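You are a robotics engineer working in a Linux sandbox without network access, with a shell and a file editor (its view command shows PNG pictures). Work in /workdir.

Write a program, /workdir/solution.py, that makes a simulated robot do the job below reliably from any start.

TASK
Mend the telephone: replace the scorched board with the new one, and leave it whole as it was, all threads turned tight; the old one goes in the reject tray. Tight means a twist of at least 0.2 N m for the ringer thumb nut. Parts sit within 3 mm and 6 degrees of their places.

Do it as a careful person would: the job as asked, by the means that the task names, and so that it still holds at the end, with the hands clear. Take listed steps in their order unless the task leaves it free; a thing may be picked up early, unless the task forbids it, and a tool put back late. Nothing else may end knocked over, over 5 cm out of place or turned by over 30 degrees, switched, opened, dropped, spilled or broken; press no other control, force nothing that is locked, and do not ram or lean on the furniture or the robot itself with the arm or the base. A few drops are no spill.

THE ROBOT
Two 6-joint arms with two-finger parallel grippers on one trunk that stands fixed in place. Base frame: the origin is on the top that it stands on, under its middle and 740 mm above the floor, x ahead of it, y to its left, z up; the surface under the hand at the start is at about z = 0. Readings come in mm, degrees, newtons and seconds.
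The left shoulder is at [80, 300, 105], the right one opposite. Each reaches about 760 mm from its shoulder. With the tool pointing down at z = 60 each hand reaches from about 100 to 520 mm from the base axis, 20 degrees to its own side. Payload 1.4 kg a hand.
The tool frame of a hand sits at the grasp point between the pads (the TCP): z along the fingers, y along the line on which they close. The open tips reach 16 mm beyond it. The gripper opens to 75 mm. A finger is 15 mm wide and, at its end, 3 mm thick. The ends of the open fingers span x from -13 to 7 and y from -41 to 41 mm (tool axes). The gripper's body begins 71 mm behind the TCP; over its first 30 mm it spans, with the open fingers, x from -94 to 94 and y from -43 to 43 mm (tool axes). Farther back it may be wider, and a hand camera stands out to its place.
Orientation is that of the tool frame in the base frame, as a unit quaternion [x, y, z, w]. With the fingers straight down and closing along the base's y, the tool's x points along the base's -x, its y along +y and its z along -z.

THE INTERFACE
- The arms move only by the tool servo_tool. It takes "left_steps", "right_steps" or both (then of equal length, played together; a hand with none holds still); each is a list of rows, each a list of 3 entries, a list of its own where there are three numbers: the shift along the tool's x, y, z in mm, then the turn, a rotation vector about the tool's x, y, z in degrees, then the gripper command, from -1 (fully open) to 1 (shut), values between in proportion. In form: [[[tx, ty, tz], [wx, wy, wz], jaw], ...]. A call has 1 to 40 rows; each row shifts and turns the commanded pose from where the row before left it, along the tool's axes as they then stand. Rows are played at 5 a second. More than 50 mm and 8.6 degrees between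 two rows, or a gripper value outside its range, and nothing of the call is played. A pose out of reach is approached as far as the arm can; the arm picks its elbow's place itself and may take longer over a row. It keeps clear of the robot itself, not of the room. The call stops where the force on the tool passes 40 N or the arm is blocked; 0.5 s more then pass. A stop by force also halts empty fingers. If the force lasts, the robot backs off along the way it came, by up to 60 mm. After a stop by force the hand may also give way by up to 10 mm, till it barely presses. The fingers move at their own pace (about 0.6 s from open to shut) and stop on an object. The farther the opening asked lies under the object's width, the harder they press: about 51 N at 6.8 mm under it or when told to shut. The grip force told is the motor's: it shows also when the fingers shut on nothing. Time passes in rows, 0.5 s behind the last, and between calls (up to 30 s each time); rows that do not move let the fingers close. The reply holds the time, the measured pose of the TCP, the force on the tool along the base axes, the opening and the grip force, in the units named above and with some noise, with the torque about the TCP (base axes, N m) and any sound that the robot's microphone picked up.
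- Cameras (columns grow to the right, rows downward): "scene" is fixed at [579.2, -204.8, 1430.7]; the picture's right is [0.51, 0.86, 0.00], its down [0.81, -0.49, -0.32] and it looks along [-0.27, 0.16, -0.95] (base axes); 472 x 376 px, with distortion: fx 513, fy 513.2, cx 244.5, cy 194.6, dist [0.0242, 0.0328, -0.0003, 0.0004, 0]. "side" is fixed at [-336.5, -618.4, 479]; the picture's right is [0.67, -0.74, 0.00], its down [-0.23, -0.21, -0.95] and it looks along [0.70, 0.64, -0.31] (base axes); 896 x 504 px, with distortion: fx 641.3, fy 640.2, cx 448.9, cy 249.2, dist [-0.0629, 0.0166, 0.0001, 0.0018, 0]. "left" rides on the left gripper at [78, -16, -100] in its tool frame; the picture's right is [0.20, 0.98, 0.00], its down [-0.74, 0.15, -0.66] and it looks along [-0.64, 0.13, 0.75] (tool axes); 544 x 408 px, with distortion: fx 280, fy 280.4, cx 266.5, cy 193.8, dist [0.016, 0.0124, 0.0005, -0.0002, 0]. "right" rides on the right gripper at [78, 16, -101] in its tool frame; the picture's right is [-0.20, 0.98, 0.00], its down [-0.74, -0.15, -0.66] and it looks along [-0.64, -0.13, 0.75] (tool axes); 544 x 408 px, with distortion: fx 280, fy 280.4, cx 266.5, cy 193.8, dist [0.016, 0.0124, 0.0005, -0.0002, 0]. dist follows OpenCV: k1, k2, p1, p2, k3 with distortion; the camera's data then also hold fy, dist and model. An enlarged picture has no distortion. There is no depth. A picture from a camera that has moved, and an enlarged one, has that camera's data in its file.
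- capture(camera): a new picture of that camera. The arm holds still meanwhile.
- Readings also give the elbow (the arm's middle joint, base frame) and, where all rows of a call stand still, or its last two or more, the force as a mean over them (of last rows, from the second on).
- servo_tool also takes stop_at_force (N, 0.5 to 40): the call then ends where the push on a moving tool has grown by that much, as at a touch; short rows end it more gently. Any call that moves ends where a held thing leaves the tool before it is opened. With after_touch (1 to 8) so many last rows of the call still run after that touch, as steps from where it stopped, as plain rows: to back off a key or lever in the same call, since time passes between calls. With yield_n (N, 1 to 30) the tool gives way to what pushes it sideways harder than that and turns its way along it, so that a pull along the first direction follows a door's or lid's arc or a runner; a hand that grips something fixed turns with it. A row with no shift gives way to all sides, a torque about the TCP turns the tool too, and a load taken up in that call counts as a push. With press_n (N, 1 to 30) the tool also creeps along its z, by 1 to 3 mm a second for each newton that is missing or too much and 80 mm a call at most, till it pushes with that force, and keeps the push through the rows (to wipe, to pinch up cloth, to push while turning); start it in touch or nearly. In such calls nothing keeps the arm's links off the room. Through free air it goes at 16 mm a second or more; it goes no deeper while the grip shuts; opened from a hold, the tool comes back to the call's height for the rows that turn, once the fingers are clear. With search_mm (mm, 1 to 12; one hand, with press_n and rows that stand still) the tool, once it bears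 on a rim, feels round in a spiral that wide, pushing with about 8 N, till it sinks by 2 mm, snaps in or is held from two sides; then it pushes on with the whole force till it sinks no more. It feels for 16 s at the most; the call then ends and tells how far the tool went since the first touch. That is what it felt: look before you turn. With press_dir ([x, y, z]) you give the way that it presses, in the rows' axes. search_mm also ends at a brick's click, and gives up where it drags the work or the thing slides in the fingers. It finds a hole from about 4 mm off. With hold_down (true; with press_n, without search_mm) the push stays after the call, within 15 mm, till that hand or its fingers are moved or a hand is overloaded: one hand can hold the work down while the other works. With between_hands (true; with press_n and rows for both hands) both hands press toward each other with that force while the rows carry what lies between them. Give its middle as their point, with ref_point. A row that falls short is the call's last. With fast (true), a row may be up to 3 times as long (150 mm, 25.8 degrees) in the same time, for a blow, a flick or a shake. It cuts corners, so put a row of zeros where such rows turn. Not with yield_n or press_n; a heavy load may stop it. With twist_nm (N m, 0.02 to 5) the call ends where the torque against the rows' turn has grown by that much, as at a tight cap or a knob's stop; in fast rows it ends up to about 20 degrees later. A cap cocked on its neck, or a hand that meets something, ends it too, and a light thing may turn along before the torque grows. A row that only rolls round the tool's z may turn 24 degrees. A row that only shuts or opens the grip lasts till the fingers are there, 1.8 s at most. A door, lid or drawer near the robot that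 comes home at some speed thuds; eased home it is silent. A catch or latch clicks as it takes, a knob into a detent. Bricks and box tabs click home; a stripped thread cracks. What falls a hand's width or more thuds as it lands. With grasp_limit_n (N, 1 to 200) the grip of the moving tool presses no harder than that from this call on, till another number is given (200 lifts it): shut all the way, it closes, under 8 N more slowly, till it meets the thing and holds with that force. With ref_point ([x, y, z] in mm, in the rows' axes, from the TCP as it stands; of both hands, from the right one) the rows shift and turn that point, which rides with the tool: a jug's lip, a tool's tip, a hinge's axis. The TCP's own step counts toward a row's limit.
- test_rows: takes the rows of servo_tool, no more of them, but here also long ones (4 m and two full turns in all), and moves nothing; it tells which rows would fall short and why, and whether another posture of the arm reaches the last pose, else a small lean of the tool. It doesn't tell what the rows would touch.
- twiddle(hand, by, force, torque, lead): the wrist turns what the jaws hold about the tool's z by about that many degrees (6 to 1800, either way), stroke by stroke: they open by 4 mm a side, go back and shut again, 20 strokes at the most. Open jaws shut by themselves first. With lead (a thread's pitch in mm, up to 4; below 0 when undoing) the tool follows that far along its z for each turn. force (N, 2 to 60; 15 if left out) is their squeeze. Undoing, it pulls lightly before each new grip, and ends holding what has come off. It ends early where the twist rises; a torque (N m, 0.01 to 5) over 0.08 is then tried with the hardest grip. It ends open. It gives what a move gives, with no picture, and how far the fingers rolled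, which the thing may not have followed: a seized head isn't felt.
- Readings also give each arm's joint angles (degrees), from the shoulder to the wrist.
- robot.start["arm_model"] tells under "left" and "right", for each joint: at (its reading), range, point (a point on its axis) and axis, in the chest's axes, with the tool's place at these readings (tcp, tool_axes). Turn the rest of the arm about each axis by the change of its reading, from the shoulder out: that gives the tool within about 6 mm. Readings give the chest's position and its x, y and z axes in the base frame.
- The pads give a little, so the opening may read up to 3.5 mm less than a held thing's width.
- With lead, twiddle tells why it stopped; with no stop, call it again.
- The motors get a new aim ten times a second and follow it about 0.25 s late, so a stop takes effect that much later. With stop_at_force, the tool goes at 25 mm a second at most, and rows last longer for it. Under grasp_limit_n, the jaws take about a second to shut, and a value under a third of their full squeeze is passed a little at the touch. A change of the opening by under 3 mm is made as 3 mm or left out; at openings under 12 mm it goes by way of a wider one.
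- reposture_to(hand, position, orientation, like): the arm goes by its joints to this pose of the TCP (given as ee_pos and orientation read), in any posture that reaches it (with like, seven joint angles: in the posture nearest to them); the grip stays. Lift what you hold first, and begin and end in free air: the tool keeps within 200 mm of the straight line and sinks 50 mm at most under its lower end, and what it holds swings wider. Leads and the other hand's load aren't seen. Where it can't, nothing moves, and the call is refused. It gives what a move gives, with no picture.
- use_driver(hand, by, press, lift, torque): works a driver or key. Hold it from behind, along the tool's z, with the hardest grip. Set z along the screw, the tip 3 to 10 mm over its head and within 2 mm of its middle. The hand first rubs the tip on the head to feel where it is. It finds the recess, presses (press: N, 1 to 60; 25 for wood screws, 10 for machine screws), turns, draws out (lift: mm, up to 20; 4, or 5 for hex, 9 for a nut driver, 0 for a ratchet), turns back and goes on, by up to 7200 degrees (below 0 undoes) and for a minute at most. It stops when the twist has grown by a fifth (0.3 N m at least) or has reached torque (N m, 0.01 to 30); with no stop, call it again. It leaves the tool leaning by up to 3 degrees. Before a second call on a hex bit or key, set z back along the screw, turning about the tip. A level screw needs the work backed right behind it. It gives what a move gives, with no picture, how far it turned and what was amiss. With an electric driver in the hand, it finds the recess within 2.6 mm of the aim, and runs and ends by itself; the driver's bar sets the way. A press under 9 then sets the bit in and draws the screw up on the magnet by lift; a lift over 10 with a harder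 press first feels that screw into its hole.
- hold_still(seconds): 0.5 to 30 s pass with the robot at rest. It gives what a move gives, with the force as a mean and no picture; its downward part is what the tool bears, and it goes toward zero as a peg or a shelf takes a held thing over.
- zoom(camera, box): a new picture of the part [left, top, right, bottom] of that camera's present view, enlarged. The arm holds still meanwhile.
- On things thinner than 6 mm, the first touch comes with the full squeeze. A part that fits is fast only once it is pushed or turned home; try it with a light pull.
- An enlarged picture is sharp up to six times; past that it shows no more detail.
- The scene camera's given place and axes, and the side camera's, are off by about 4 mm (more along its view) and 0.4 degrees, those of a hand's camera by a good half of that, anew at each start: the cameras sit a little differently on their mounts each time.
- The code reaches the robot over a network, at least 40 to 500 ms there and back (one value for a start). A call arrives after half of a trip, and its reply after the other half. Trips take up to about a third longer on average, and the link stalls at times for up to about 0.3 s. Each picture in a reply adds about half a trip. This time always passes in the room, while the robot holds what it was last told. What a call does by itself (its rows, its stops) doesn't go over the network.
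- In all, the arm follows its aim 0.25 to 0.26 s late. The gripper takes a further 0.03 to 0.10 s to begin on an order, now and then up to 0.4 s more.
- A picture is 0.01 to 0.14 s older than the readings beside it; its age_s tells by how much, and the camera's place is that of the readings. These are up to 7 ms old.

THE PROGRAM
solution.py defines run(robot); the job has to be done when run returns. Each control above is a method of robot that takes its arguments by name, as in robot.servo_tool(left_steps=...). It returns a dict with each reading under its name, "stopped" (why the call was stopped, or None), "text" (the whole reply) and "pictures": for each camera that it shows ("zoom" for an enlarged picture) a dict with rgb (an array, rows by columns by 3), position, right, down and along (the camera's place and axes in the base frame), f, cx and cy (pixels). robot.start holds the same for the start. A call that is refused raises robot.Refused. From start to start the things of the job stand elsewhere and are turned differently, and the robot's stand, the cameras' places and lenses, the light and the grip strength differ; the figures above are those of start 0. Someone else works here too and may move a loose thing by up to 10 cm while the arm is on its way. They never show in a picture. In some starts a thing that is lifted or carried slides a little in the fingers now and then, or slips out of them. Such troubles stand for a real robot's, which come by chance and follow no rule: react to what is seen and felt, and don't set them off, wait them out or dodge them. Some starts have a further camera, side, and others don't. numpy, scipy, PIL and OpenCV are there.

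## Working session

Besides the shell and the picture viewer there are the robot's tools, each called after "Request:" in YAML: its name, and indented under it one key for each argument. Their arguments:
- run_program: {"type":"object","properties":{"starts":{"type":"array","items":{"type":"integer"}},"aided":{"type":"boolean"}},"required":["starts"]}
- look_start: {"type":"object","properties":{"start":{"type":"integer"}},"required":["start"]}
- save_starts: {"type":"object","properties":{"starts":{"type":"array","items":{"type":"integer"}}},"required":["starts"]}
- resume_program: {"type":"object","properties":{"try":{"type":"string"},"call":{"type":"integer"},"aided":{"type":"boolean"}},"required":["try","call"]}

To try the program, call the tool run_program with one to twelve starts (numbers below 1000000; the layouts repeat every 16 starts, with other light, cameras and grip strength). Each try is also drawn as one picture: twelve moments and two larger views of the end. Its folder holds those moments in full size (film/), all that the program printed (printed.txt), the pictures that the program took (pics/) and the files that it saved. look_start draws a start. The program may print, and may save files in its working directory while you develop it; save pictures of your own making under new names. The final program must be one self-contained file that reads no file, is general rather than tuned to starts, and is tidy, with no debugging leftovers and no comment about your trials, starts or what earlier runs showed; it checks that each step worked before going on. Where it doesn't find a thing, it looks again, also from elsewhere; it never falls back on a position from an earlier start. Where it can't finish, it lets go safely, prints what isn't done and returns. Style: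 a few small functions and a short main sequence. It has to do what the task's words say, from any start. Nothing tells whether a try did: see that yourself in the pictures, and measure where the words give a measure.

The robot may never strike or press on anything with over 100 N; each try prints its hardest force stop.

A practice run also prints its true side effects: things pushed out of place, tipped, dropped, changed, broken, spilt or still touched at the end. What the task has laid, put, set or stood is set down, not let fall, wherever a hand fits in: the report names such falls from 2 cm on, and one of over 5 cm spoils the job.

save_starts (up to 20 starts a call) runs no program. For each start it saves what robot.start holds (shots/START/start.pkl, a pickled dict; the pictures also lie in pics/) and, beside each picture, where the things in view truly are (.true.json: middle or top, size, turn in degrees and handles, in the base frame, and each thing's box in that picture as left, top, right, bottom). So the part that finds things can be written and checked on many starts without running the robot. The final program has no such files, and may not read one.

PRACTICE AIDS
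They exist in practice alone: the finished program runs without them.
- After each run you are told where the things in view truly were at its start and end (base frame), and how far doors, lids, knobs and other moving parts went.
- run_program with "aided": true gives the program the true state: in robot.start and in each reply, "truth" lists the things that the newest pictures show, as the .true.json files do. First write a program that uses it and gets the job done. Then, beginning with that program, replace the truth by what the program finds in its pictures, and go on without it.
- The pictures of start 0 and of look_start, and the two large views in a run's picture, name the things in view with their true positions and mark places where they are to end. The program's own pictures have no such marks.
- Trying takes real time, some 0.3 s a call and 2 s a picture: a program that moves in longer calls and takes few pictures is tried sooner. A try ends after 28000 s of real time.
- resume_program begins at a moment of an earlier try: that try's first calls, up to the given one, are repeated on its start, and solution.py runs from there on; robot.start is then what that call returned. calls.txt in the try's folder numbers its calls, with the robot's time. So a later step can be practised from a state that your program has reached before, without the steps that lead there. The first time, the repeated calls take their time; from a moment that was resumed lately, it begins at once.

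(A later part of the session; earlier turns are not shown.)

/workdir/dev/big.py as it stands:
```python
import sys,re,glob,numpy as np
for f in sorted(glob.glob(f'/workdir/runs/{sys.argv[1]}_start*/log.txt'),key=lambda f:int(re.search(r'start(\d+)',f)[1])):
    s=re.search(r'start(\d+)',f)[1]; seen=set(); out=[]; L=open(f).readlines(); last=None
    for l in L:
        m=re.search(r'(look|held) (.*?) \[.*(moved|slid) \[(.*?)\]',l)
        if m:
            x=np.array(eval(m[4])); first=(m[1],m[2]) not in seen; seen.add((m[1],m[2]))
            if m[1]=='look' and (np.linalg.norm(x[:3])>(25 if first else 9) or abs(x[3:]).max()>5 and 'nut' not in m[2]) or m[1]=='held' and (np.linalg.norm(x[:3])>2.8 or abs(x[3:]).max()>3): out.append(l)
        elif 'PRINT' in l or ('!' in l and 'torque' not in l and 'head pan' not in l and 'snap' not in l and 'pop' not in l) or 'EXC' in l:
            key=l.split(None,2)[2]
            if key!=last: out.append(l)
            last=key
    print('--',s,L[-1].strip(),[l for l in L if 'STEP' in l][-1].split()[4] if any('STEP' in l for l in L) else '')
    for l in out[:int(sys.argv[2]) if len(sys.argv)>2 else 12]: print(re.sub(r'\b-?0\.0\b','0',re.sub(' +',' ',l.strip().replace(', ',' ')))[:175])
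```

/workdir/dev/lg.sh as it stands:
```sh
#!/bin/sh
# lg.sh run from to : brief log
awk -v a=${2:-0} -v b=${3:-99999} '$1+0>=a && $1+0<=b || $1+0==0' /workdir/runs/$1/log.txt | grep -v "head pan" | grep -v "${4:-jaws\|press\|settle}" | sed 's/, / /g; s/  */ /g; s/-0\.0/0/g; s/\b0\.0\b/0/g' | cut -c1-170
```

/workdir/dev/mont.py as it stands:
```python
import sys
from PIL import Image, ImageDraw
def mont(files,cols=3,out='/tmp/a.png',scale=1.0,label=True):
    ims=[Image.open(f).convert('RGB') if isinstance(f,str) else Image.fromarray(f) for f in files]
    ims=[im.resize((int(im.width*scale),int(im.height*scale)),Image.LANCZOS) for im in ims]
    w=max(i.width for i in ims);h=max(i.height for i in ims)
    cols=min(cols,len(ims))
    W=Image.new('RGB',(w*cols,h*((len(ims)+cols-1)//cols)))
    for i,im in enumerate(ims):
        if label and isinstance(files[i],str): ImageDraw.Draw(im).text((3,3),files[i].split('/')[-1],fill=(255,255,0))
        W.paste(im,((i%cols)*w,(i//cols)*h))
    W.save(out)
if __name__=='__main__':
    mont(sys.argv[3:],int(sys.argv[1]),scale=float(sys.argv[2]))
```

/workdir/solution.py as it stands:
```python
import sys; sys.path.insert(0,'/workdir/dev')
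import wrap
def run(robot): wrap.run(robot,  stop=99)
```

Request:
run_program:
  starts: [1,2,3,4,5,6,7,9,10,12,13,14]
  aided: true

```text
start 1: the program ran to its end; ended at 286 s after 138 calls; force stops 0; side effects: tel handset is still touched; picture: runs/034_start1/film.png
truly, at the start (base frame, mm): telephone base middle [264.0, -190.0, 16.0], turned -58.0 degrees; new board middle [330.0, 234.0, 20.0], turned -95.0 degrees; telephone keypad middle [221.0, -216.0, 41.0], turned -58.0 degrees; telephone handset middle [308.0, -163.0, 95.0], turned -58.0 degrees; telephone housing middle [264.0, -190.0, 62.0], turned -58.0 degrees; reject tray top [295.0, -450.0, 4.0], turned -90.0 degrees; antistatic pad middle [330.0, 234.0, 4.0], turned -98.0 degrees; leaflet middle [520.0, -111.0, 133.0], turned -87.0 degrees; reject tray middle [295.0, -450.0, 16.0], turned -90.0 degrees; closure cover middle [315.0, -705.0, 22.0], turned 0.0 degrees
truly, at the end (base frame, mm): telephone base middle [264.0, -190.0, 16.0], turned -58.0 degrees; new board middle [195.0, 34.0, 12.0], turned -58.0 degrees; telephone keypad middle [221.0, -216.0, 41.0], turned -58.0 degrees; telephone handset middle [29.0, -669.0, 24.0], turned 3.0 degrees; telephone housing middle [264.0, -190.0, 62.0], turned -58.0 degrees; reject tray top [295.0, -450.0, 4.0], turned -90.0 degrees; cover thumb nut middle [185.0, -840.0, 8.0], turned 90.0 degrees; antistatic pad middle [330.0, 234.0, 4.0], turned -98.0 degrees; cover thumb nut middle [247.0, -840.0, 8.0], turned 90.0 degrees; closure cover middle [315.0, -705.0, 22.0], turned 0.0 degrees; cover thumb nut middle [309.0, -840.0, 8.0], turned 90.0 degrees; reject tray middle [295.0, -450.0, 16.0], turned -90.0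 degrees; cover thumb nut middle [371.0, -840.0, 8.0], turned 90.0 degrees; tray thumb nut middle [435.0, -840.0, 8.0], turned 90.0 degrees
handset: something is in the way of the handset
handset: something is in the way of the handset
handset: something is in the way of the handset
handset: something is in the way of the handset
handset: something is in the way of the handset
handset: something is in the way of the handset
gave up on the handset; not done: put aside (handset), put aside (housing), put aside (keypad), put aside (left nut), put aside (right nut), put aside (ringer), reject (scorched board), put back (new board), put back (ringer), screw on (left nut), screw on (right nut), put back (keypad), put back (housing), put back (handset)
handset: something is in the way of the handset
handset: something is in the way of the handset
handset: something is in the way of the handset
handset: something is in the way of the handset
handset: something is in the way of the handset
handset: something is in the way of the handset
the right hand isn't clear: gave up on the handset

start 2: the program ran to its end; ended at 1842 s after 900 calls; force stops 0; side effects: none; picture: runs/034_start2/film.png
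truly, at the start (base frame, mm): telephone base middle [266.0, 94.0, 16.0], turned -58.0 degrees; new board middle [282.0, 376.0, 20.0], turned -98.0 degrees; telephone keypad middle [223.0, 68.0, 41.0], turned -58.0 degrees; telephone handset middle [310.0, 121.0, 95.0], turned -58.0 degrees; telephone housing middle [266.0, 94.0, 62.0], turned -58.0 degrees; reject tray top [345.0, -250.0, 4.0], turned -90.0 degrees; reject tray middle [345.0, -250.0, 16.0], turned -90.0 degrees; antistatic pad middle [282.0, 376.0, 4.0], turned -101.0 degrees; closure cover middle [365.0, -505.0, 22.0], turned 0.0 degrees; leaflet middle [614.0, 170.0, 133.0], turned -86.0 degrees; cover thumb nut middle [359.0, -640.0, 8.0], turned 90.0 degrees; tray thumb nut middle [485.0, -640.0, 8.0], turned 90.0 degrees; cover thumb nut middle [297.0, -640.0, 8.0], turned 90.0 degrees; cover thumb nut middle [235.0, -640.0, 8.0], turned 90.0 degrees
truly, at the end (base frame, mm): telephone base middle [265.0, 95.0, 16.0], turned -58.0 degrees; new board middle [270.0, 98.0, 30.0], turned -58.0 degrees; telephone keypad middle [223.0, 69.0, 41.0], turned -58.0 degrees; telephone handset middle [309.0, 121.0, 95.0], turned -58.0 degrees; telephone housing middle [265.0, 95.0, 62.0], turned -58.0 degrees; scorched board middle [344.0, -252.0, 16.0], turned -90.0 degrees; reject tray top [345.0, -250.0, 4.0], turned -90.0 degrees; antistatic pad middle [282.0, 376.0, 4.0], turned -101.0 degrees; reject tray middle [345.0, -250.0, 16.0], turned -90.0 degrees; closure cover middle [365.0, -505.0, 22.0], turned 0.0 degrees; cover thumb nut middle [235.0, -640.0, 8.0], turned 90.0 degrees; cover thumb nut middle [297.0, -640.0, 8.0], turned 90.0 degrees; leaflet middle [614.0, 170.0, 133.0], turned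 -86.0 degrees; cover thumb nut middle [359.0, -640.0, 8.0], turned 90.0 degrees

start 3: the program ran to its end; ended at 2157 s after 994 calls; force stops 0; side effects: none; picture: runs/034_start3/film.png
truly, at the start (base frame, mm): telephone base middle [278.0, 29.0, 16.0], turned -73.0 degrees; new board middle [365.0, 269.0, 20.0], turned -95.0 degrees; telephone keypad middle [231.0, 15.0, 41.0], turned -73.0 degrees; telephone handset middle [328.0, 44.0, 95.0], turned -73.0 degrees; telephone housing middle [278.0, 29.0, 62.0], turned -73.0 degrees; reject tray top [345.0, -450.0, 4.0], turned -90.0 degrees; antistatic pad middle [365.0, 269.0, 4.0], turned -98.0 degrees; reject tray middle [345.0, -450.0, 16.0], turned -90.0 degrees; leaflet middle [556.0, -81.0, 133.0], turned -90.0 degrees; closure cover middle [365.0, -705.0, 22.0], turned 0.0 degrees
truly, at the end (base frame, mm): telephone base middle [278.0, 28.0, 16.0], turned -73.0 degrees; new board middle [283.0, 28.0, 30.0], turned -73.0 degrees; telephone keypad middle [230.0, 12.0, 41.0], turned -73.0 degrees; telephone handset middle [327.0, 42.0, 95.0], turned -73.0 degrees; telephone housing middle [278.0, 28.0, 62.0], turned -73.0 degrees; scorched board middle [345.0, -450.0, 16.0], turned -90.0 degrees; reject tray top [345.0, -450.0, 4.0], turned -90.0 degrees; antistatic pad middle [365.0, 269.0, 4.0], turned -98.0 degrees; reject tray middle [345.0, -450.0, 16.0], turned -90.0 degrees; leaflet middle [556.0, -81.0, 133.0], turned -90.0 degrees
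housing: the right arm was stopped: stopped in row 8 (right hand): the held thing left the tool; the commanded pose is now the measured one

start 4: the program ran to its end; ended at 1785 s after 852 calls; force stops 0; side effects: none; picture: runs/034_start4/film.png
truly, at the start (base frame, mm): telephone base middle [290.0, 490.0, 16.0], turned -34.0 degrees; new board middle [198.0, 726.0, 20.0], turned -74.0 degrees; telephone keypad middle [262.0, 449.0, 41.0], turned -34.0 degrees; telephone handset middle [320.0, 533.0, 95.0], turned -34.0 degrees; telephone housing middle [290.0, 490.0, 62.0], turned -34.0 degrees; reject tray top [345.0, 50.0, 4.0], turned -90.0 degrees; cover thumb nut middle [421.0, -340.0, 8.0], turned 90.0 degrees; cover thumb nut middle [359.0, -340.0, 8.0], turned 90.0 degrees; antistatic pad middle [198.0, 725.0, 4.0], turned -77.0 degrees; tray thumb nut middle [485.0, -340.0, 8.0], turned 90.0 degrees; closure cover middle [365.0, -205.0, 22.0], turned 0.0 degrees; cover thumb nut middle [297.0, -340.0, 8.0], turned 90.0 degrees; cover thumb nut middle [235.0, -340.0, 8.0], turned 90.0 degrees; leaflet middle [629.0, -540.0, 133.0], turned -90.0 degrees; reject tray middle [345.0, 50.0, 16.0], turned -90.0 degrees
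truly, at the end (base frame, mm): telephone base middle [290.0, 490.0, 16.0], turned -34.0 degrees; new board middle [292.0, 493.0, 30.0], turned -34.0 degrees; telephone keypad middle [261.0, 448.0, 41.0], turned -34.0 degrees; telephone handset middle [319.0, 532.0, 95.0], turned -35.0 degrees; telephone housing middle [290.0, 490.0, 62.0], turned -34.0 degrees; scorched board middle [344.0, 49.0, 16.0], turned -90.0 degrees; reject tray top [345.0, 50.0, 4.0], turned -90.0 degrees; cover thumb nut middle [235.0, -340.0, 8.0], turned 90.0 degrees; cover thumb nut middle [297.0, -340.0, 8.0], turned 90.0 degrees; cover thumb nut middle [359.0, -340.0, 8.0], turned 90.0 degrees; closure cover middle [365.0, -205.0, 22.0], turned 0.0 degrees; cover thumb nut middle [421.0, -340.0, 8.0], turned 90.0 degrees; tray thumb nut middle [485.0, -340.0, 8.0], turned 90.0 degrees; antistatic pad middle [198.0, 725.0, 4.0], turned -77.0 degrees; reject tray middle [345.0, 50.0, 16.0], turned -90.0 degrees

start 5: the program ran to its end; ended at 1038 s after 521 calls; force stops 0; side effects: none; picture: runs/034_start5/film.png
truly, at the start (base frame, mm): telephone base middle [225.0, 547.0, 16.0], turned -44.0 degrees; new board middle [181.0, 888.0, 20.0], turned -75.0 degrees; telephone keypad middle [190.0, 511.0, 41.0], turned -44.0 degrees; telephone handset middle [261.0, 585.0, 95.0], turned -44.0 degrees; telephone housing middle [225.0, 547.0, 62.0], turned -44.0 degrees; reject tray top [345.0, 250.0, 4.0], turned -90.0 degrees; reject tray middle [345.0, 250.0, 16.0], turned -90.0 degrees; cover thumb nut middle [421.0, -140.0, 8.0], turned 90.0 degrees; cover thumb nut middle [359.0, -140.0, 8.0], turned 90.0 degrees; tray thumb nut middle [485.0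, -140.0, 8.0], turned 90.0 degrees; cover thumb nut middle [297.0, -140.0, 8.0], turned 90.0 degrees; leaflet middle [629.0, -340.0, 133.0], turned -90.0 degrees; cover thumb nut middle [235.0, -140.0, 8.0], turned 90.0 degrees; earth link middle [420.0, -555.0, 20.0], turned -90.0 degrees; desiccant cartridge middle [495.0, -555.0, 23.0], turned 90.0 degrees; splice tray middle [285.0, -555.0, 5.0], turned 1.0 degrees
truly, at the end (base frame, mm): telephone base middle [225.0, 546.0, 16.0], turned -44.0 degrees; new board middle [229.0, 550.0, 30.0], turned -44.0 degrees; bell ringer middle [267.0, 592.0, 32.0], turned -44.0 degrees; telephone keypad middle [28.0, 495.0, 21.0], turned -92.0 degrees; telephone handset middle [170.0, 112.0, 24.0], turned 83.0 degrees; ringer thumb nut middle [364.0, 390.0, 10.0], turned -111.0 degrees; ringer thumb nut middle [395.0, 610.0, 18.0], turned -3.0 degrees; telephone housing middle [599.0, 303.0, 50.0], turned 177.0 degrees; scorched board middle [347.0, 247.0, 16.0], turned 90.0 degrees; reject tray top [345.0, 250.0, 4.0], turned -90.0 degrees; reject tray middle [345.0, 250.0, 16.0], turned -90.0 degrees; cover thumb nut middle [235.0, -140.0, 8.0], turned 90.0 degrees; cover thumb nut middle [297.0, -140.0, 8.0], turned 90.0 degrees; cover thumb nut middle [359.0, -140.0, 8.0], turned 90.0 degrees; cover thumb nut middle [421.0, -140.0, 8.0], turned 90.0 degrees; splice tray middle [285.0, -555.0, 5.0], turned 1.0 degrees
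left nut: the left nut is not to be seen
left nut: there is no room on the table
left nut: there is no room on the table
left nut: there is no room on the table
left nut: there is no room on the table
left nut: there is no room on the table
gave up on the left nut; not done: screw on (left nut), screw on (right nut), put back (keypad), put back (housing), put back (handset)

start 6: the program ran to its end; ended at 2684 s after 1283 calls; force stops 0; side effects: tel housing is still touched; picture: runs/034_start6/film.png
truly, at the start (base frame, mm): telephone base middle [315.0, -154.0, 16.0], turned -40.0 degrees; new board middle [254.0, 299.0, 20.0], turned -87.0 degrees; telephone keypad middle [282.0, -192.0, 41.0], turned -40.0 degrees; telephone handset middle [348.0, -114.0, 95.0], turned -40.0 degrees; telephone housing middle [315.0, -154.0, 62.0], turned -40.0 degrees; reject tray top [345.0, -450.0, 4.0], turned -90.0 degrees; antistatic pad middle [254.0, 299.0, 4.0], turned -90.0 degrees; reject tray middle [345.0, -450.0, 16.0], turned -90.0 degrees; leaflet middle [618.0, -45.0, 133.0], turned -86.0 degrees; closure cover middle [365.0, -705.0, 22.0], turned 0.0 degrees
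truly, at the end (base frame, mm): telephone base middle [231.0, -351.0, 145.0], turned 1.0 degrees; new board middle [230.0, -346.0, 159.0], turned 1.0 degrees; telephone keypad middle [231.0, -402.0, 171.0], turned 1.0 degrees; telephone handset middle [379.0, 77.0, 24.0], turned -57.0 degrees; telephone housing middle [227.0, -351.0, 191.0], turned 1.0 degrees; scorched board middle [345.0, -453.0, 16.0], turned -91.0 degrees; reject tray top [345.0, -450.0, 4.0], turned -90.0 degrees; reject tray middle [345.0, -450.0, 16.0], turned -90.0 degrees; leaflet middle [618.0, -45.0, 133.0], turned -86.0 degrees; antistatic pad middle [254.0, 299.0, 4.0], turned -90.0 degrees
housing: the base is not to be seen
housing: the base can't be found
housing: the base can't be found
housing: the base can't be found
housing: the base can't be found
housing: the base can't be found
gave up on the housing; not done: put back (housing), put back (handset)
housing: the base can't be found
housing: the base can't be found
housing: the base can't be found
housing: the base can't be found
housing: the base can't be found
housing: the base can't be found
the right hand isn't clear: gave up on the housing

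start 7: the program ran to its end; ended at 1810 s after 986 calls; force stops 0; side effects: none; picture: runs/034_start7/film.png
truly, at the start (base frame, mm): telephone base middle [126.0, 576.0, 16.0], turned -33.0 degrees; new board middle [57.0, 805.0, 20.0], turned -73.0 degrees; telephone keypad middle [98.0, 534.0, 41.0], turned -33.0 degrees; telephone handset middle [155.0, 619.0, 95.0], turned -33.0 degrees; telephone housing middle [126.0, 576.0, 62.0], turned -33.0 degrees; reject tray top [245.0, 150.0, 4.0], turned -90.0 degrees; tray thumb nut middle [385.0, -240.0, 8.0], turned 90.0 degrees; cover thumb nut middle [321.0, -240.0, 8.0], turned 90.0 degrees; cover thumb nut middle [259.0, -240.0, 8.0], turned 90.0 degrees; leaflet middle [529.0, -440.0, 133.0], turned -90.0 degrees; reject tray middle [245.0, 150.0, 16.0], turned -90.0 degrees; cover thumb nut middle [197.0, -240.0, 8.0], turned 90.0 degrees; closure cover middle [265.0, -105.0, 22.0], turned 0.0 degrees; leaflet middle [414.0, 505.0, 133.0], turned -89.0 degrees; cover thumb nut middle [135.0, -240.0, 8.0], turned 90.0 degrees
truly, at the end (base frame, mm): telephone base middle [126.0, 573.0, 16.0], turned -34.0 degrees; new board middle [128.0, 578.0, 30.0], turned -34.0 degrees; telephone keypad middle [98.0, 532.0, 41.0], turned -34.0 degrees; telephone handset middle [157.0, 615.0, 95.0], turned -34.0 degrees; telephone housing middle [126.0, 573.0, 62.0], turned -34.0 degrees; scorched board middle [247.0, 145.0, 16.0], turned -90.0 degrees; reject tray top [245.0, 150.0, 4.0], turned -90.0 degrees; cover thumb nut middle [197.0, -240.0, 8.0], turned 90.0 degrees; cover thumb nut middle [259.0, -240.0, 8.0], turned 90.0 degrees; cover thumb nut middle [135.0, -240.0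, 8.0], turned 90.0 degrees; cover thumb nut middle [321.0, -240.0, 8.0], turned 90.0 degrees; reject tray middle [245.0, 150.0, 16.0], turned -90.0 degrees; tray thumb nut middle [385.0, -240.0, 8.0], turned 90.0 degrees; closure cover middle [265.0, -105.0, 22.0], turned 0.0 degrees; leaflet middle [414.0, 505.0, 133.0], turned -89.0 degrees; leaflet middle [529.0, -440.0, 133.0], turned -90.0 degrees

start 9: the program ran to its end; ended at 1716 s after 902 calls; force stops 0; side effects: none; picture: runs/034_start9/film.png
truly, at the start (base frame, mm): telephone base middle [320.0, 93.0, 16.0], turned -43.0 degrees; new board middle [283.0, 334.0, 20.0], turned -72.0 degrees; telephone keypad middle [286.0, 56.0, 41.0], turned -43.0 degrees; telephone handset middle [356.0, 131.0, 95.0], turned -43.0 degrees; telephone housing middle [320.0, 93.0, 62.0], turned -43.0 degrees; reject tray top [345.0, -350.0, 4.0], turned -90.0 degrees; reject tray middle [345.0, -350.0, 16.0], turned -90.0 degrees; antistatic pad middle [283.0, 334.0, 4.0], turned -75.0 degrees; closure cover middle [365.0, -605.0, 22.0], turned 0.0 degrees; leaflet middle [590.0, 4.0, 133.0], turned -92.0 degrees
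truly, at the end (base frame, mm): telephone base middle [320.0, 94.0, 16.0], turned -42.0 degrees; new board middle [323.0, 99.0, 30.0], turned -42.0 degrees; telephone keypad middle [285.0, 57.0, 41.0], turned -42.0 degrees; telephone handset middle [355.0, 132.0, 95.0], turned -42.0 degrees; telephone housing middle [320.0, 94.0, 62.0], turned -42.0 degrees; scorched board middle [345.0, -353.0, 16.0], turned -90.0 degrees; reject tray top [345.0, -350.0, 4.0], turned -90.0 degrees; antistatic pad middle [283.0, 333.0, 4.0], turned -75.0 degrees; reject tray middle [345.0, -350.0, 16.0], turned -90.0 degrees; closure cover middle [365.0, -605.0, 22.0], turned 0.0 degrees
left nut: the left nut has been moved

start 10: the program ran to its end; ended at 1088 s after 531 calls; force stops 0; side effects: none; picture: runs/034_start10/film.png
truly, at the start (base frame, mm): telephone base middle [327.0, -112.0, 16.0], turned -82.0 degrees; new board middle [264.0, 233.0, 20.0], turned -79.0 degrees; telephone keypad middle [278.0, -119.0, 41.0], turned -82.0 degrees; telephone handset middle [379.0, -105.0, 95.0], turned -82.0 degrees; telephone housing middle [327.0, -112.0, 62.0], turned -82.0 degrees; reject tray top [345.0, -450.0, 4.0], turned -90.0 degrees; antistatic pad middle [264.0, 233.0, 4.0], turned -82.0 degrees; reject tray middle [345.0, -450.0, 16.0], turned -90.0 degrees; leaflet middle [583.0, -16.0, 133.0], turned -88.0 degrees; closure cover middle [365.0, -705.0, 22.0], turned 0.0 degrees
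truly, at the end (base frame, mm): telephone base middle [327.0, -112.0, 16.0], turned -82.0 degrees; new board middle [478.0, 304.0, 12.0], turned 76.0 degrees; bell ringer middle [377.0, -265.0, 12.0], turned 1.0 degrees; telephone keypad middle [221.0, -276.0, 21.0], turned -167.0 degrees; telephone handset middle [249.0, 68.0, 24.0], turned -4.0 degrees; ringer thumb nut middle [148.0, -176.0, 18.0], turned 167.0 degrees; ringer thumb nut middle [141.0, -93.0, 18.0], turned 64.0 degrees; telephone housing middle [80.0, -527.0, 50.0], turned 95.0 degrees; scorched board middle [348.0, -450.0, 16.0], turned 90.0 degrees; reject tray top [345.0, -450.0, 4.0], turned -90.0 degrees; antistatic pad middle [264.0, 233.0, 4.0], turned -82.0 degrees; reject tray middle [345.0, -450.0, 16.0], turned -90.0 degrees
handset: the base is not to be seen
handset: the way is out of reach
handset: the base is not to be seen
handset: the way is out of reach
new board: the new board is not to be seen
new board: the base is not to be seen
new board: the base doesn't show well
new board: the way is out of reach
new board: the base doesn't show well
new board: the base is not to be seen
gave up on the new board; not done: put back (new board), put back (ringer), screw on (left nut), screw on (right nut), put back (keypad), put back (housing), put back (handset)

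start 12: the program ran to its end; ended at 1814 s after 947 calls; force stops 0; side effects: none; picture: runs/034_start12/film.png
truly, at the start (base frame, mm): telephone base middle [289.0, -208.0, 16.0], turned -74.0 degrees; new board middle [181.0, 125.0, 20.0], turned -71.0 degrees; telephone keypad middle [241.0, -222.0, 41.0], turned -74.0 degrees; telephone handset middle [339.0, -194.0, 95.0], turned -74.0 degrees; telephone housing middle [289.0, -208.0, 62.0], turned -74.0 degrees; reject tray top [345.0, -450.0, 4.0], turned -90.0 degrees; reject tray middle [345.0, -450.0, 16.0], turned -90.0 degrees; antistatic pad middle [181.0, 125.0, 4.0], turned -74.0 degrees; leaflet middle [582.0, 33.0, 133.0], turned -102.0 degrees; closure cover middle [365.0, -705.0, 22.0], turned 0.0 degrees
truly, at the end (base frame, mm): telephone base middle [287.0, -209.0, 16.0], turned -75.0 degrees; new board middle [292.0, -207.0, 30.0], turned -75.0 degrees; telephone keypad middle [238.0, -222.0, 41.0], turned -75.0 degrees; telephone handset middle [338.0, -196.0, 95.0], turned -75.0 degrees; telephone housing middle [287.0, -209.0, 62.0], turned -75.0 degrees; scorched board middle [343.0, -455.0, 16.0], turned -90.0 degrees; reject tray top [345.0, -450.0, 4.0], turned -90.0 degrees; antistatic pad middle [181.0, 125.0, 4.0], turned -74.0 degrees; reject tray middle [345.0, -450.0, 16.0], turned -90.0 degrees

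start 13: the program ran to its end; ended at 2318 s after 1371 calls; force stops 0; side effects: none; picture: runs/034_start13/film.png
truly, at the start (base frame, mm): telephone base middle [350.0, 4.0, 16.0], turned -141.0 degrees; new board middle [378.0, 294.0, 20.0], turned -97.0 degrees; telephone keypad middle [318.0, 43.0, 41.0], turned -141.0 degrees; telephone handset middle [383.0, -36.0, 95.0], turned -141.0 degrees; telephone housing middle [350.0, 4.0, 62.0], turned -141.0 degrees; reject tray top [345.0, -450.0, 4.0], turned -90.0 degrees; antistatic pad middle [378.0, 294.0, 4.0], turned -100.0 degrees; reject tray middle [345.0, -450.0, 16.0], turned -90.0 degrees; leaflet middle [623.0, -125.0, 133.0], turned -94.0 degrees; closure cover middle [365.0, -705.0, 22.0], turned 0.0 degrees
truly, at the end (base frame, mm): telephone base middle [352.0, 4.0, 16.0], turned -142.0 degrees; new board middle [355.0, 0.0, 30.0], turned -142.0 degrees; bell ringer middle [392.0, -45.0, 31.0], turned -142.0 degrees; telephone keypad middle [321.0, 43.0, 41.0], turned -141.0 degrees; telephone handset middle [383.0, -37.0, 95.0], turned -142.0 degrees; ringer thumb nut middle [432.0, -13.0, 40.0], turned 15.0 degrees; ringer thumb nut middle [350.0, -78.0, 40.0], turned -27.0 degrees; telephone housing middle [352.0, 4.0, 62.0], turned -142.0 degrees; scorched board middle [344.0, -452.0, 16.0], turned -90.0 degrees; reject tray top [345.0, -450.0, 4.0], turned -90.0 degrees; antistatic pad middle [378.0, 294.0, 4.0], turned -100.0 degrees; reject tray middle [345.0, -450.0, 16.0], turned -90.0 degrees; leaflet middle [623.0, -125.0, 133.0], turned -94.0 degrees
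left nut: the turning of the left nut was stopped: stopped in row 17 (left hand): the held thing left the tool; the commanded pose is now the measured one
housing: the housing doesn't snap home

start 14: the program ran to its end; ended at 1474 s after 801 calls; force stops 0; side effects: tel board is still touched; picture: runs/034_start14/film.png
truly, at the start (base frame, mm): telephone base middle [326.0, -52.0, 16.0], turned -115.0 degrees; new board middle [248.0, 221.0, 20.0], turned -85.0 degrees; telephone keypad middle [281.0, -31.0, 41.0], turned -115.0 degrees; telephone handset middle [374.0, -73.0, 95.0], turned -115.0 degrees; telephone housing middle [326.0, -52.0, 62.0], turned -115.0 degrees; scorched board middle [331.0, -54.0, 30.0], turned -115.0 degrees; reject tray top [295.0, -400.0, 4.0], turned -90.0 degrees; reject tray middle [295.0, -400.0, 16.0], turned -90.0 degrees; antistatic pad middle [248.0, 221.0, 4.0], turned -88.0 degrees; leaflet middle [576.0, -8.0, 133.0], turned -90.0 degrees; closure cover middle [315.0, -655.0, 22.0], turned 0.0 degrees
truly, at the end (base frame, mm): telephone base middle [327.0, -53.0, 16.0], turned -115.0 degrees; new board middle [328.0, -51.0, 136.0], turned -115.0 degrees; bell ringer middle [91.0, -456.0, 12.0], turned 4.0 degrees; telephone keypad middle [146.0, 39.0, 21.0], turned 55.0 degrees; telephone handset middle [216.0, -196.0, 24.0], turned 147.0 degrees; ringer thumb nut middle [408.0, -213.0, 18.0], turned -81.0 degrees; ringer thumb nut middle [356.0, 82.0, 18.0], turned -35.0 degrees; telephone housing middle [536.0, -392.0, 50.0], turned 178.0 degrees; scorched board middle [295.0, -402.0, 16.0], turned -90.0 degrees; reject tray top [295.0, -400.0, 4.0], turned -90.0 degrees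; leaflet middle [576.0, -8.0, 133.0], turned -90.0 degrees; reject tray middle [295.0, -400.0, 16.0], turned -90.0 degrees; antistatic pad middle [248.0, 221.0, 4.0], turned -88.0 degrees; closure cover middle [315.0, -655.0, 22.0], turned 0.0 degrees
new board: the base doesn't show well
new board: the base doesn't show well
new board: the base doesn't show well
new board: the base doesn't show well
new board: the base doesn't show well
new board: the base doesn't show well
gave up on the new board; not done: put back (new board), put back (ringer), screw on (left nut), screw on (right nut), put back (keypad), put back (housing), put back (handset)
new board: there is no place for the new board
new board: there is no place for the new board
new board: there is no place for the new board
new board: there is no place for the new board
new board: there is no place for the new board
new board: there is no place for the new board
the left hand isn't clear: gave up on the new board
```

```bash
cd /workdir; python dev/big.py 034 7 | grep -v "PRINT" | cut -c1-160
```

```text
-- 1 138   286  real 478 cpu 33 MB 232 1
-- 2 900  1842  real 2407 cpu 192 MB 190 14
-- 3 994  2157  real 2860 cpu 208 MB 191 14
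60 146 held housing [0.43 142] slid [-4.1 -0.2 -8.3 -0.4 0.4 0.2] o 21.3 T[-1.3 10.5 0.7 0.1] 0
856 1920 ! stopped in row 8 (right hand): the held thing left the tool; the commanded pose is now the measured one []
922 2042 held handset [0.37 142] slid [-1.4 0.2 -4.8 0.4 1.0 -0.3] o 33.4 T[-1.0 8.8 2.2 -0.3] 1
-- 4 852  1785  real 2407 cpu 178 MB 190 14
-- 5 521  1038  real 1387 cpu 152 MB 231 10
-- 6 1283  2684  real 4099 cpu 252 MB 212 13
-- 7 986  1810  real 2366 cpu 193 MB 191 14
-- 9 902  1716  real 2294 cpu 185 MB 190 14
788 1556 held keypad [0.59 142] slid [-1.2 0.1 -5.3 -0.1 -0.4 0] o 55.3 T[-4.0 -14.4 0.1 -0.5] 0
-- 10 531  1088  real 1461 cpu 138 MB 198 8
12 36 look base [0.32] [-0 1.2] moved [51.3 29.6 0.2 0 0.1 -6.5] arm [-0.7 1.0 -4.0] T[44.3 28.5 0.2 -6.1] 0
14 41 look base [0.25] [0 1.6] moved [5.4 -37.9 -0 -0 -0 3.3] arm [-1.0 0.6 -2.7] T[45.6 -9.8 -0 -2.8] 0
16 44 look base [0.25] [0 2.7] moved [-12.4 -4.6 -0.3 0 -0.1 -0.4] arm [-0.4 0.7 14.4] T[33.0 -13.8 -0.3 -3.1] 0
18 52 look base [0.27] [0 1.8] moved [-12.6 12.1 0.2 0.2 -0.1 2.3] arm [2.1 1.1 3.1] T[21.1 -1.0 0.2 -0.9] 0
-- 12 947  1814  real 2379 cpu 179 MB 190 14
396 851 held new board [0.55 142] slid [-2.7 0 -6.4 -0.1 -0.2 0.3] o 21.3 T[0 1.3 1.5 0.1] 0
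-- 13 1371  2318  real 3071 cpu 246 MB 190 14
256 517 ! stopped in row 17 (left hand): the held thing left the tool; the commanded pose is now the measured one []
449 926 held scorched board [0.57 142] slid [-1.0 -0 -5.5 -0.1 3.4 0.1] o 27.4 T[7.6 9.3 8.9 0.1] 4
1058 1916 held keypad [0.65 142] slid [-0.7 0.1 -3.8 -0.1 -0.9 -0.1] o 55.4 T[1.9 2.2 1.1 0.5] 0
-- 14 801  1474  real 1894 cpu 129 MB 196 8
```

```bash
cd /workdir && sh dev/lg.sh 034_start1 70 95 "train\|press" | cut -c1-130;  python dev/mont.py 3 0.6 runs/034_start1/dbg/v007[5-9]_held*.jpg runs/034_start1/dbg/v008[0-9]_held*.jpg | head -3; ls runs/034_start1/film | head -20
```

```text
 0 0 survey
 70 165 touch_down 7.5
 70 165 PRINT handset: something is in the way of the handset
 70 165 back_off
 71 167 back_off
 73 171 carry
 74 173 set_down
 75 173 held handset [0.41] slid [-0.1 0 0 0.1 0.4 0] o 33.6 T[13.3 -10.3 9.2 -0.5] 2
 76 176 settle 1 [0.4 0.1 -0.1 0 0 -0.1]
 77 178 touch_down 8.1
 77 178 PRINT handset: something is in the way of the handset
 77 178 back_off
 78 179 back_off
 80 184 carry
 81 186 set_down
 82 186 held handset [0.42] slid [-0.4 0 0 0 0.9 0] o 33.6 T[12.7 -10.0 10.2 -0.5] 3
 83 188 settle 1 [-1.1 -0.7 0.3 -0.4 -0.4 0.1]
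 84 190 touch_down 7.7
 84 190 PRINT handset: something is in the way of the handset
 84 190 back_off
 85 192 back_off
 87 196 carry
 88 198 set_down
 89 198 held handset [0.42] slid [0 0 0 0.1 0.4 0] o 33.6 T[12.3 -9.8 9.5 -0.3] 3
 90 200 settle 1 [-0.6 -1.4 0 -0.3 -0.5 -0.3]
 91 203 touch_down 7.7
 91 203 PRINT handset: something is in the way of the handset
 91 203 back_off
 92 204 back_off
 94 208 carry
 95 210 set_down
00_0s.png
01_14s.png
02_21s.png
03_51s.png
04_72s.png
05_94s.png
06_116s.png
07_145s.png
08_173s.png
09_208s.png
10_246s.png
11_286s.png
```

```bash
cd /workdir && wc -l dev/p*.py && cat dev/res.sh && cat dev/build.sh
```

```text
   317 dev/p1_vision.py
   100 dev/p2_models.py
   225 dev/p3_arm.py
   168 dev/p4_bench.py
   252 dev/p5_plan.py
   568 dev/p6_skills.py
  1630 dev/prog.py
  3260 total
#!/bin/sh
# res.sh run step stop
R="'/workdir/runs/$1/state$2.pkl',"
cat > /workdir/solution.py <<F
import sys; sys.path.insert(0,'/workdir/dev')
import wrap
def run(robot): wrap.run(robot, ${1:+"$R"} stop=${3:-99})
F
cd /workdir/dev; sh build.sh
[ -n "$1" ] && grep "STEP $2 " /workdir/runs/$1/log.txt
true
#!/bin/sh
cd /workdir/dev; cat p[0-9]_*.py > prog.py
```

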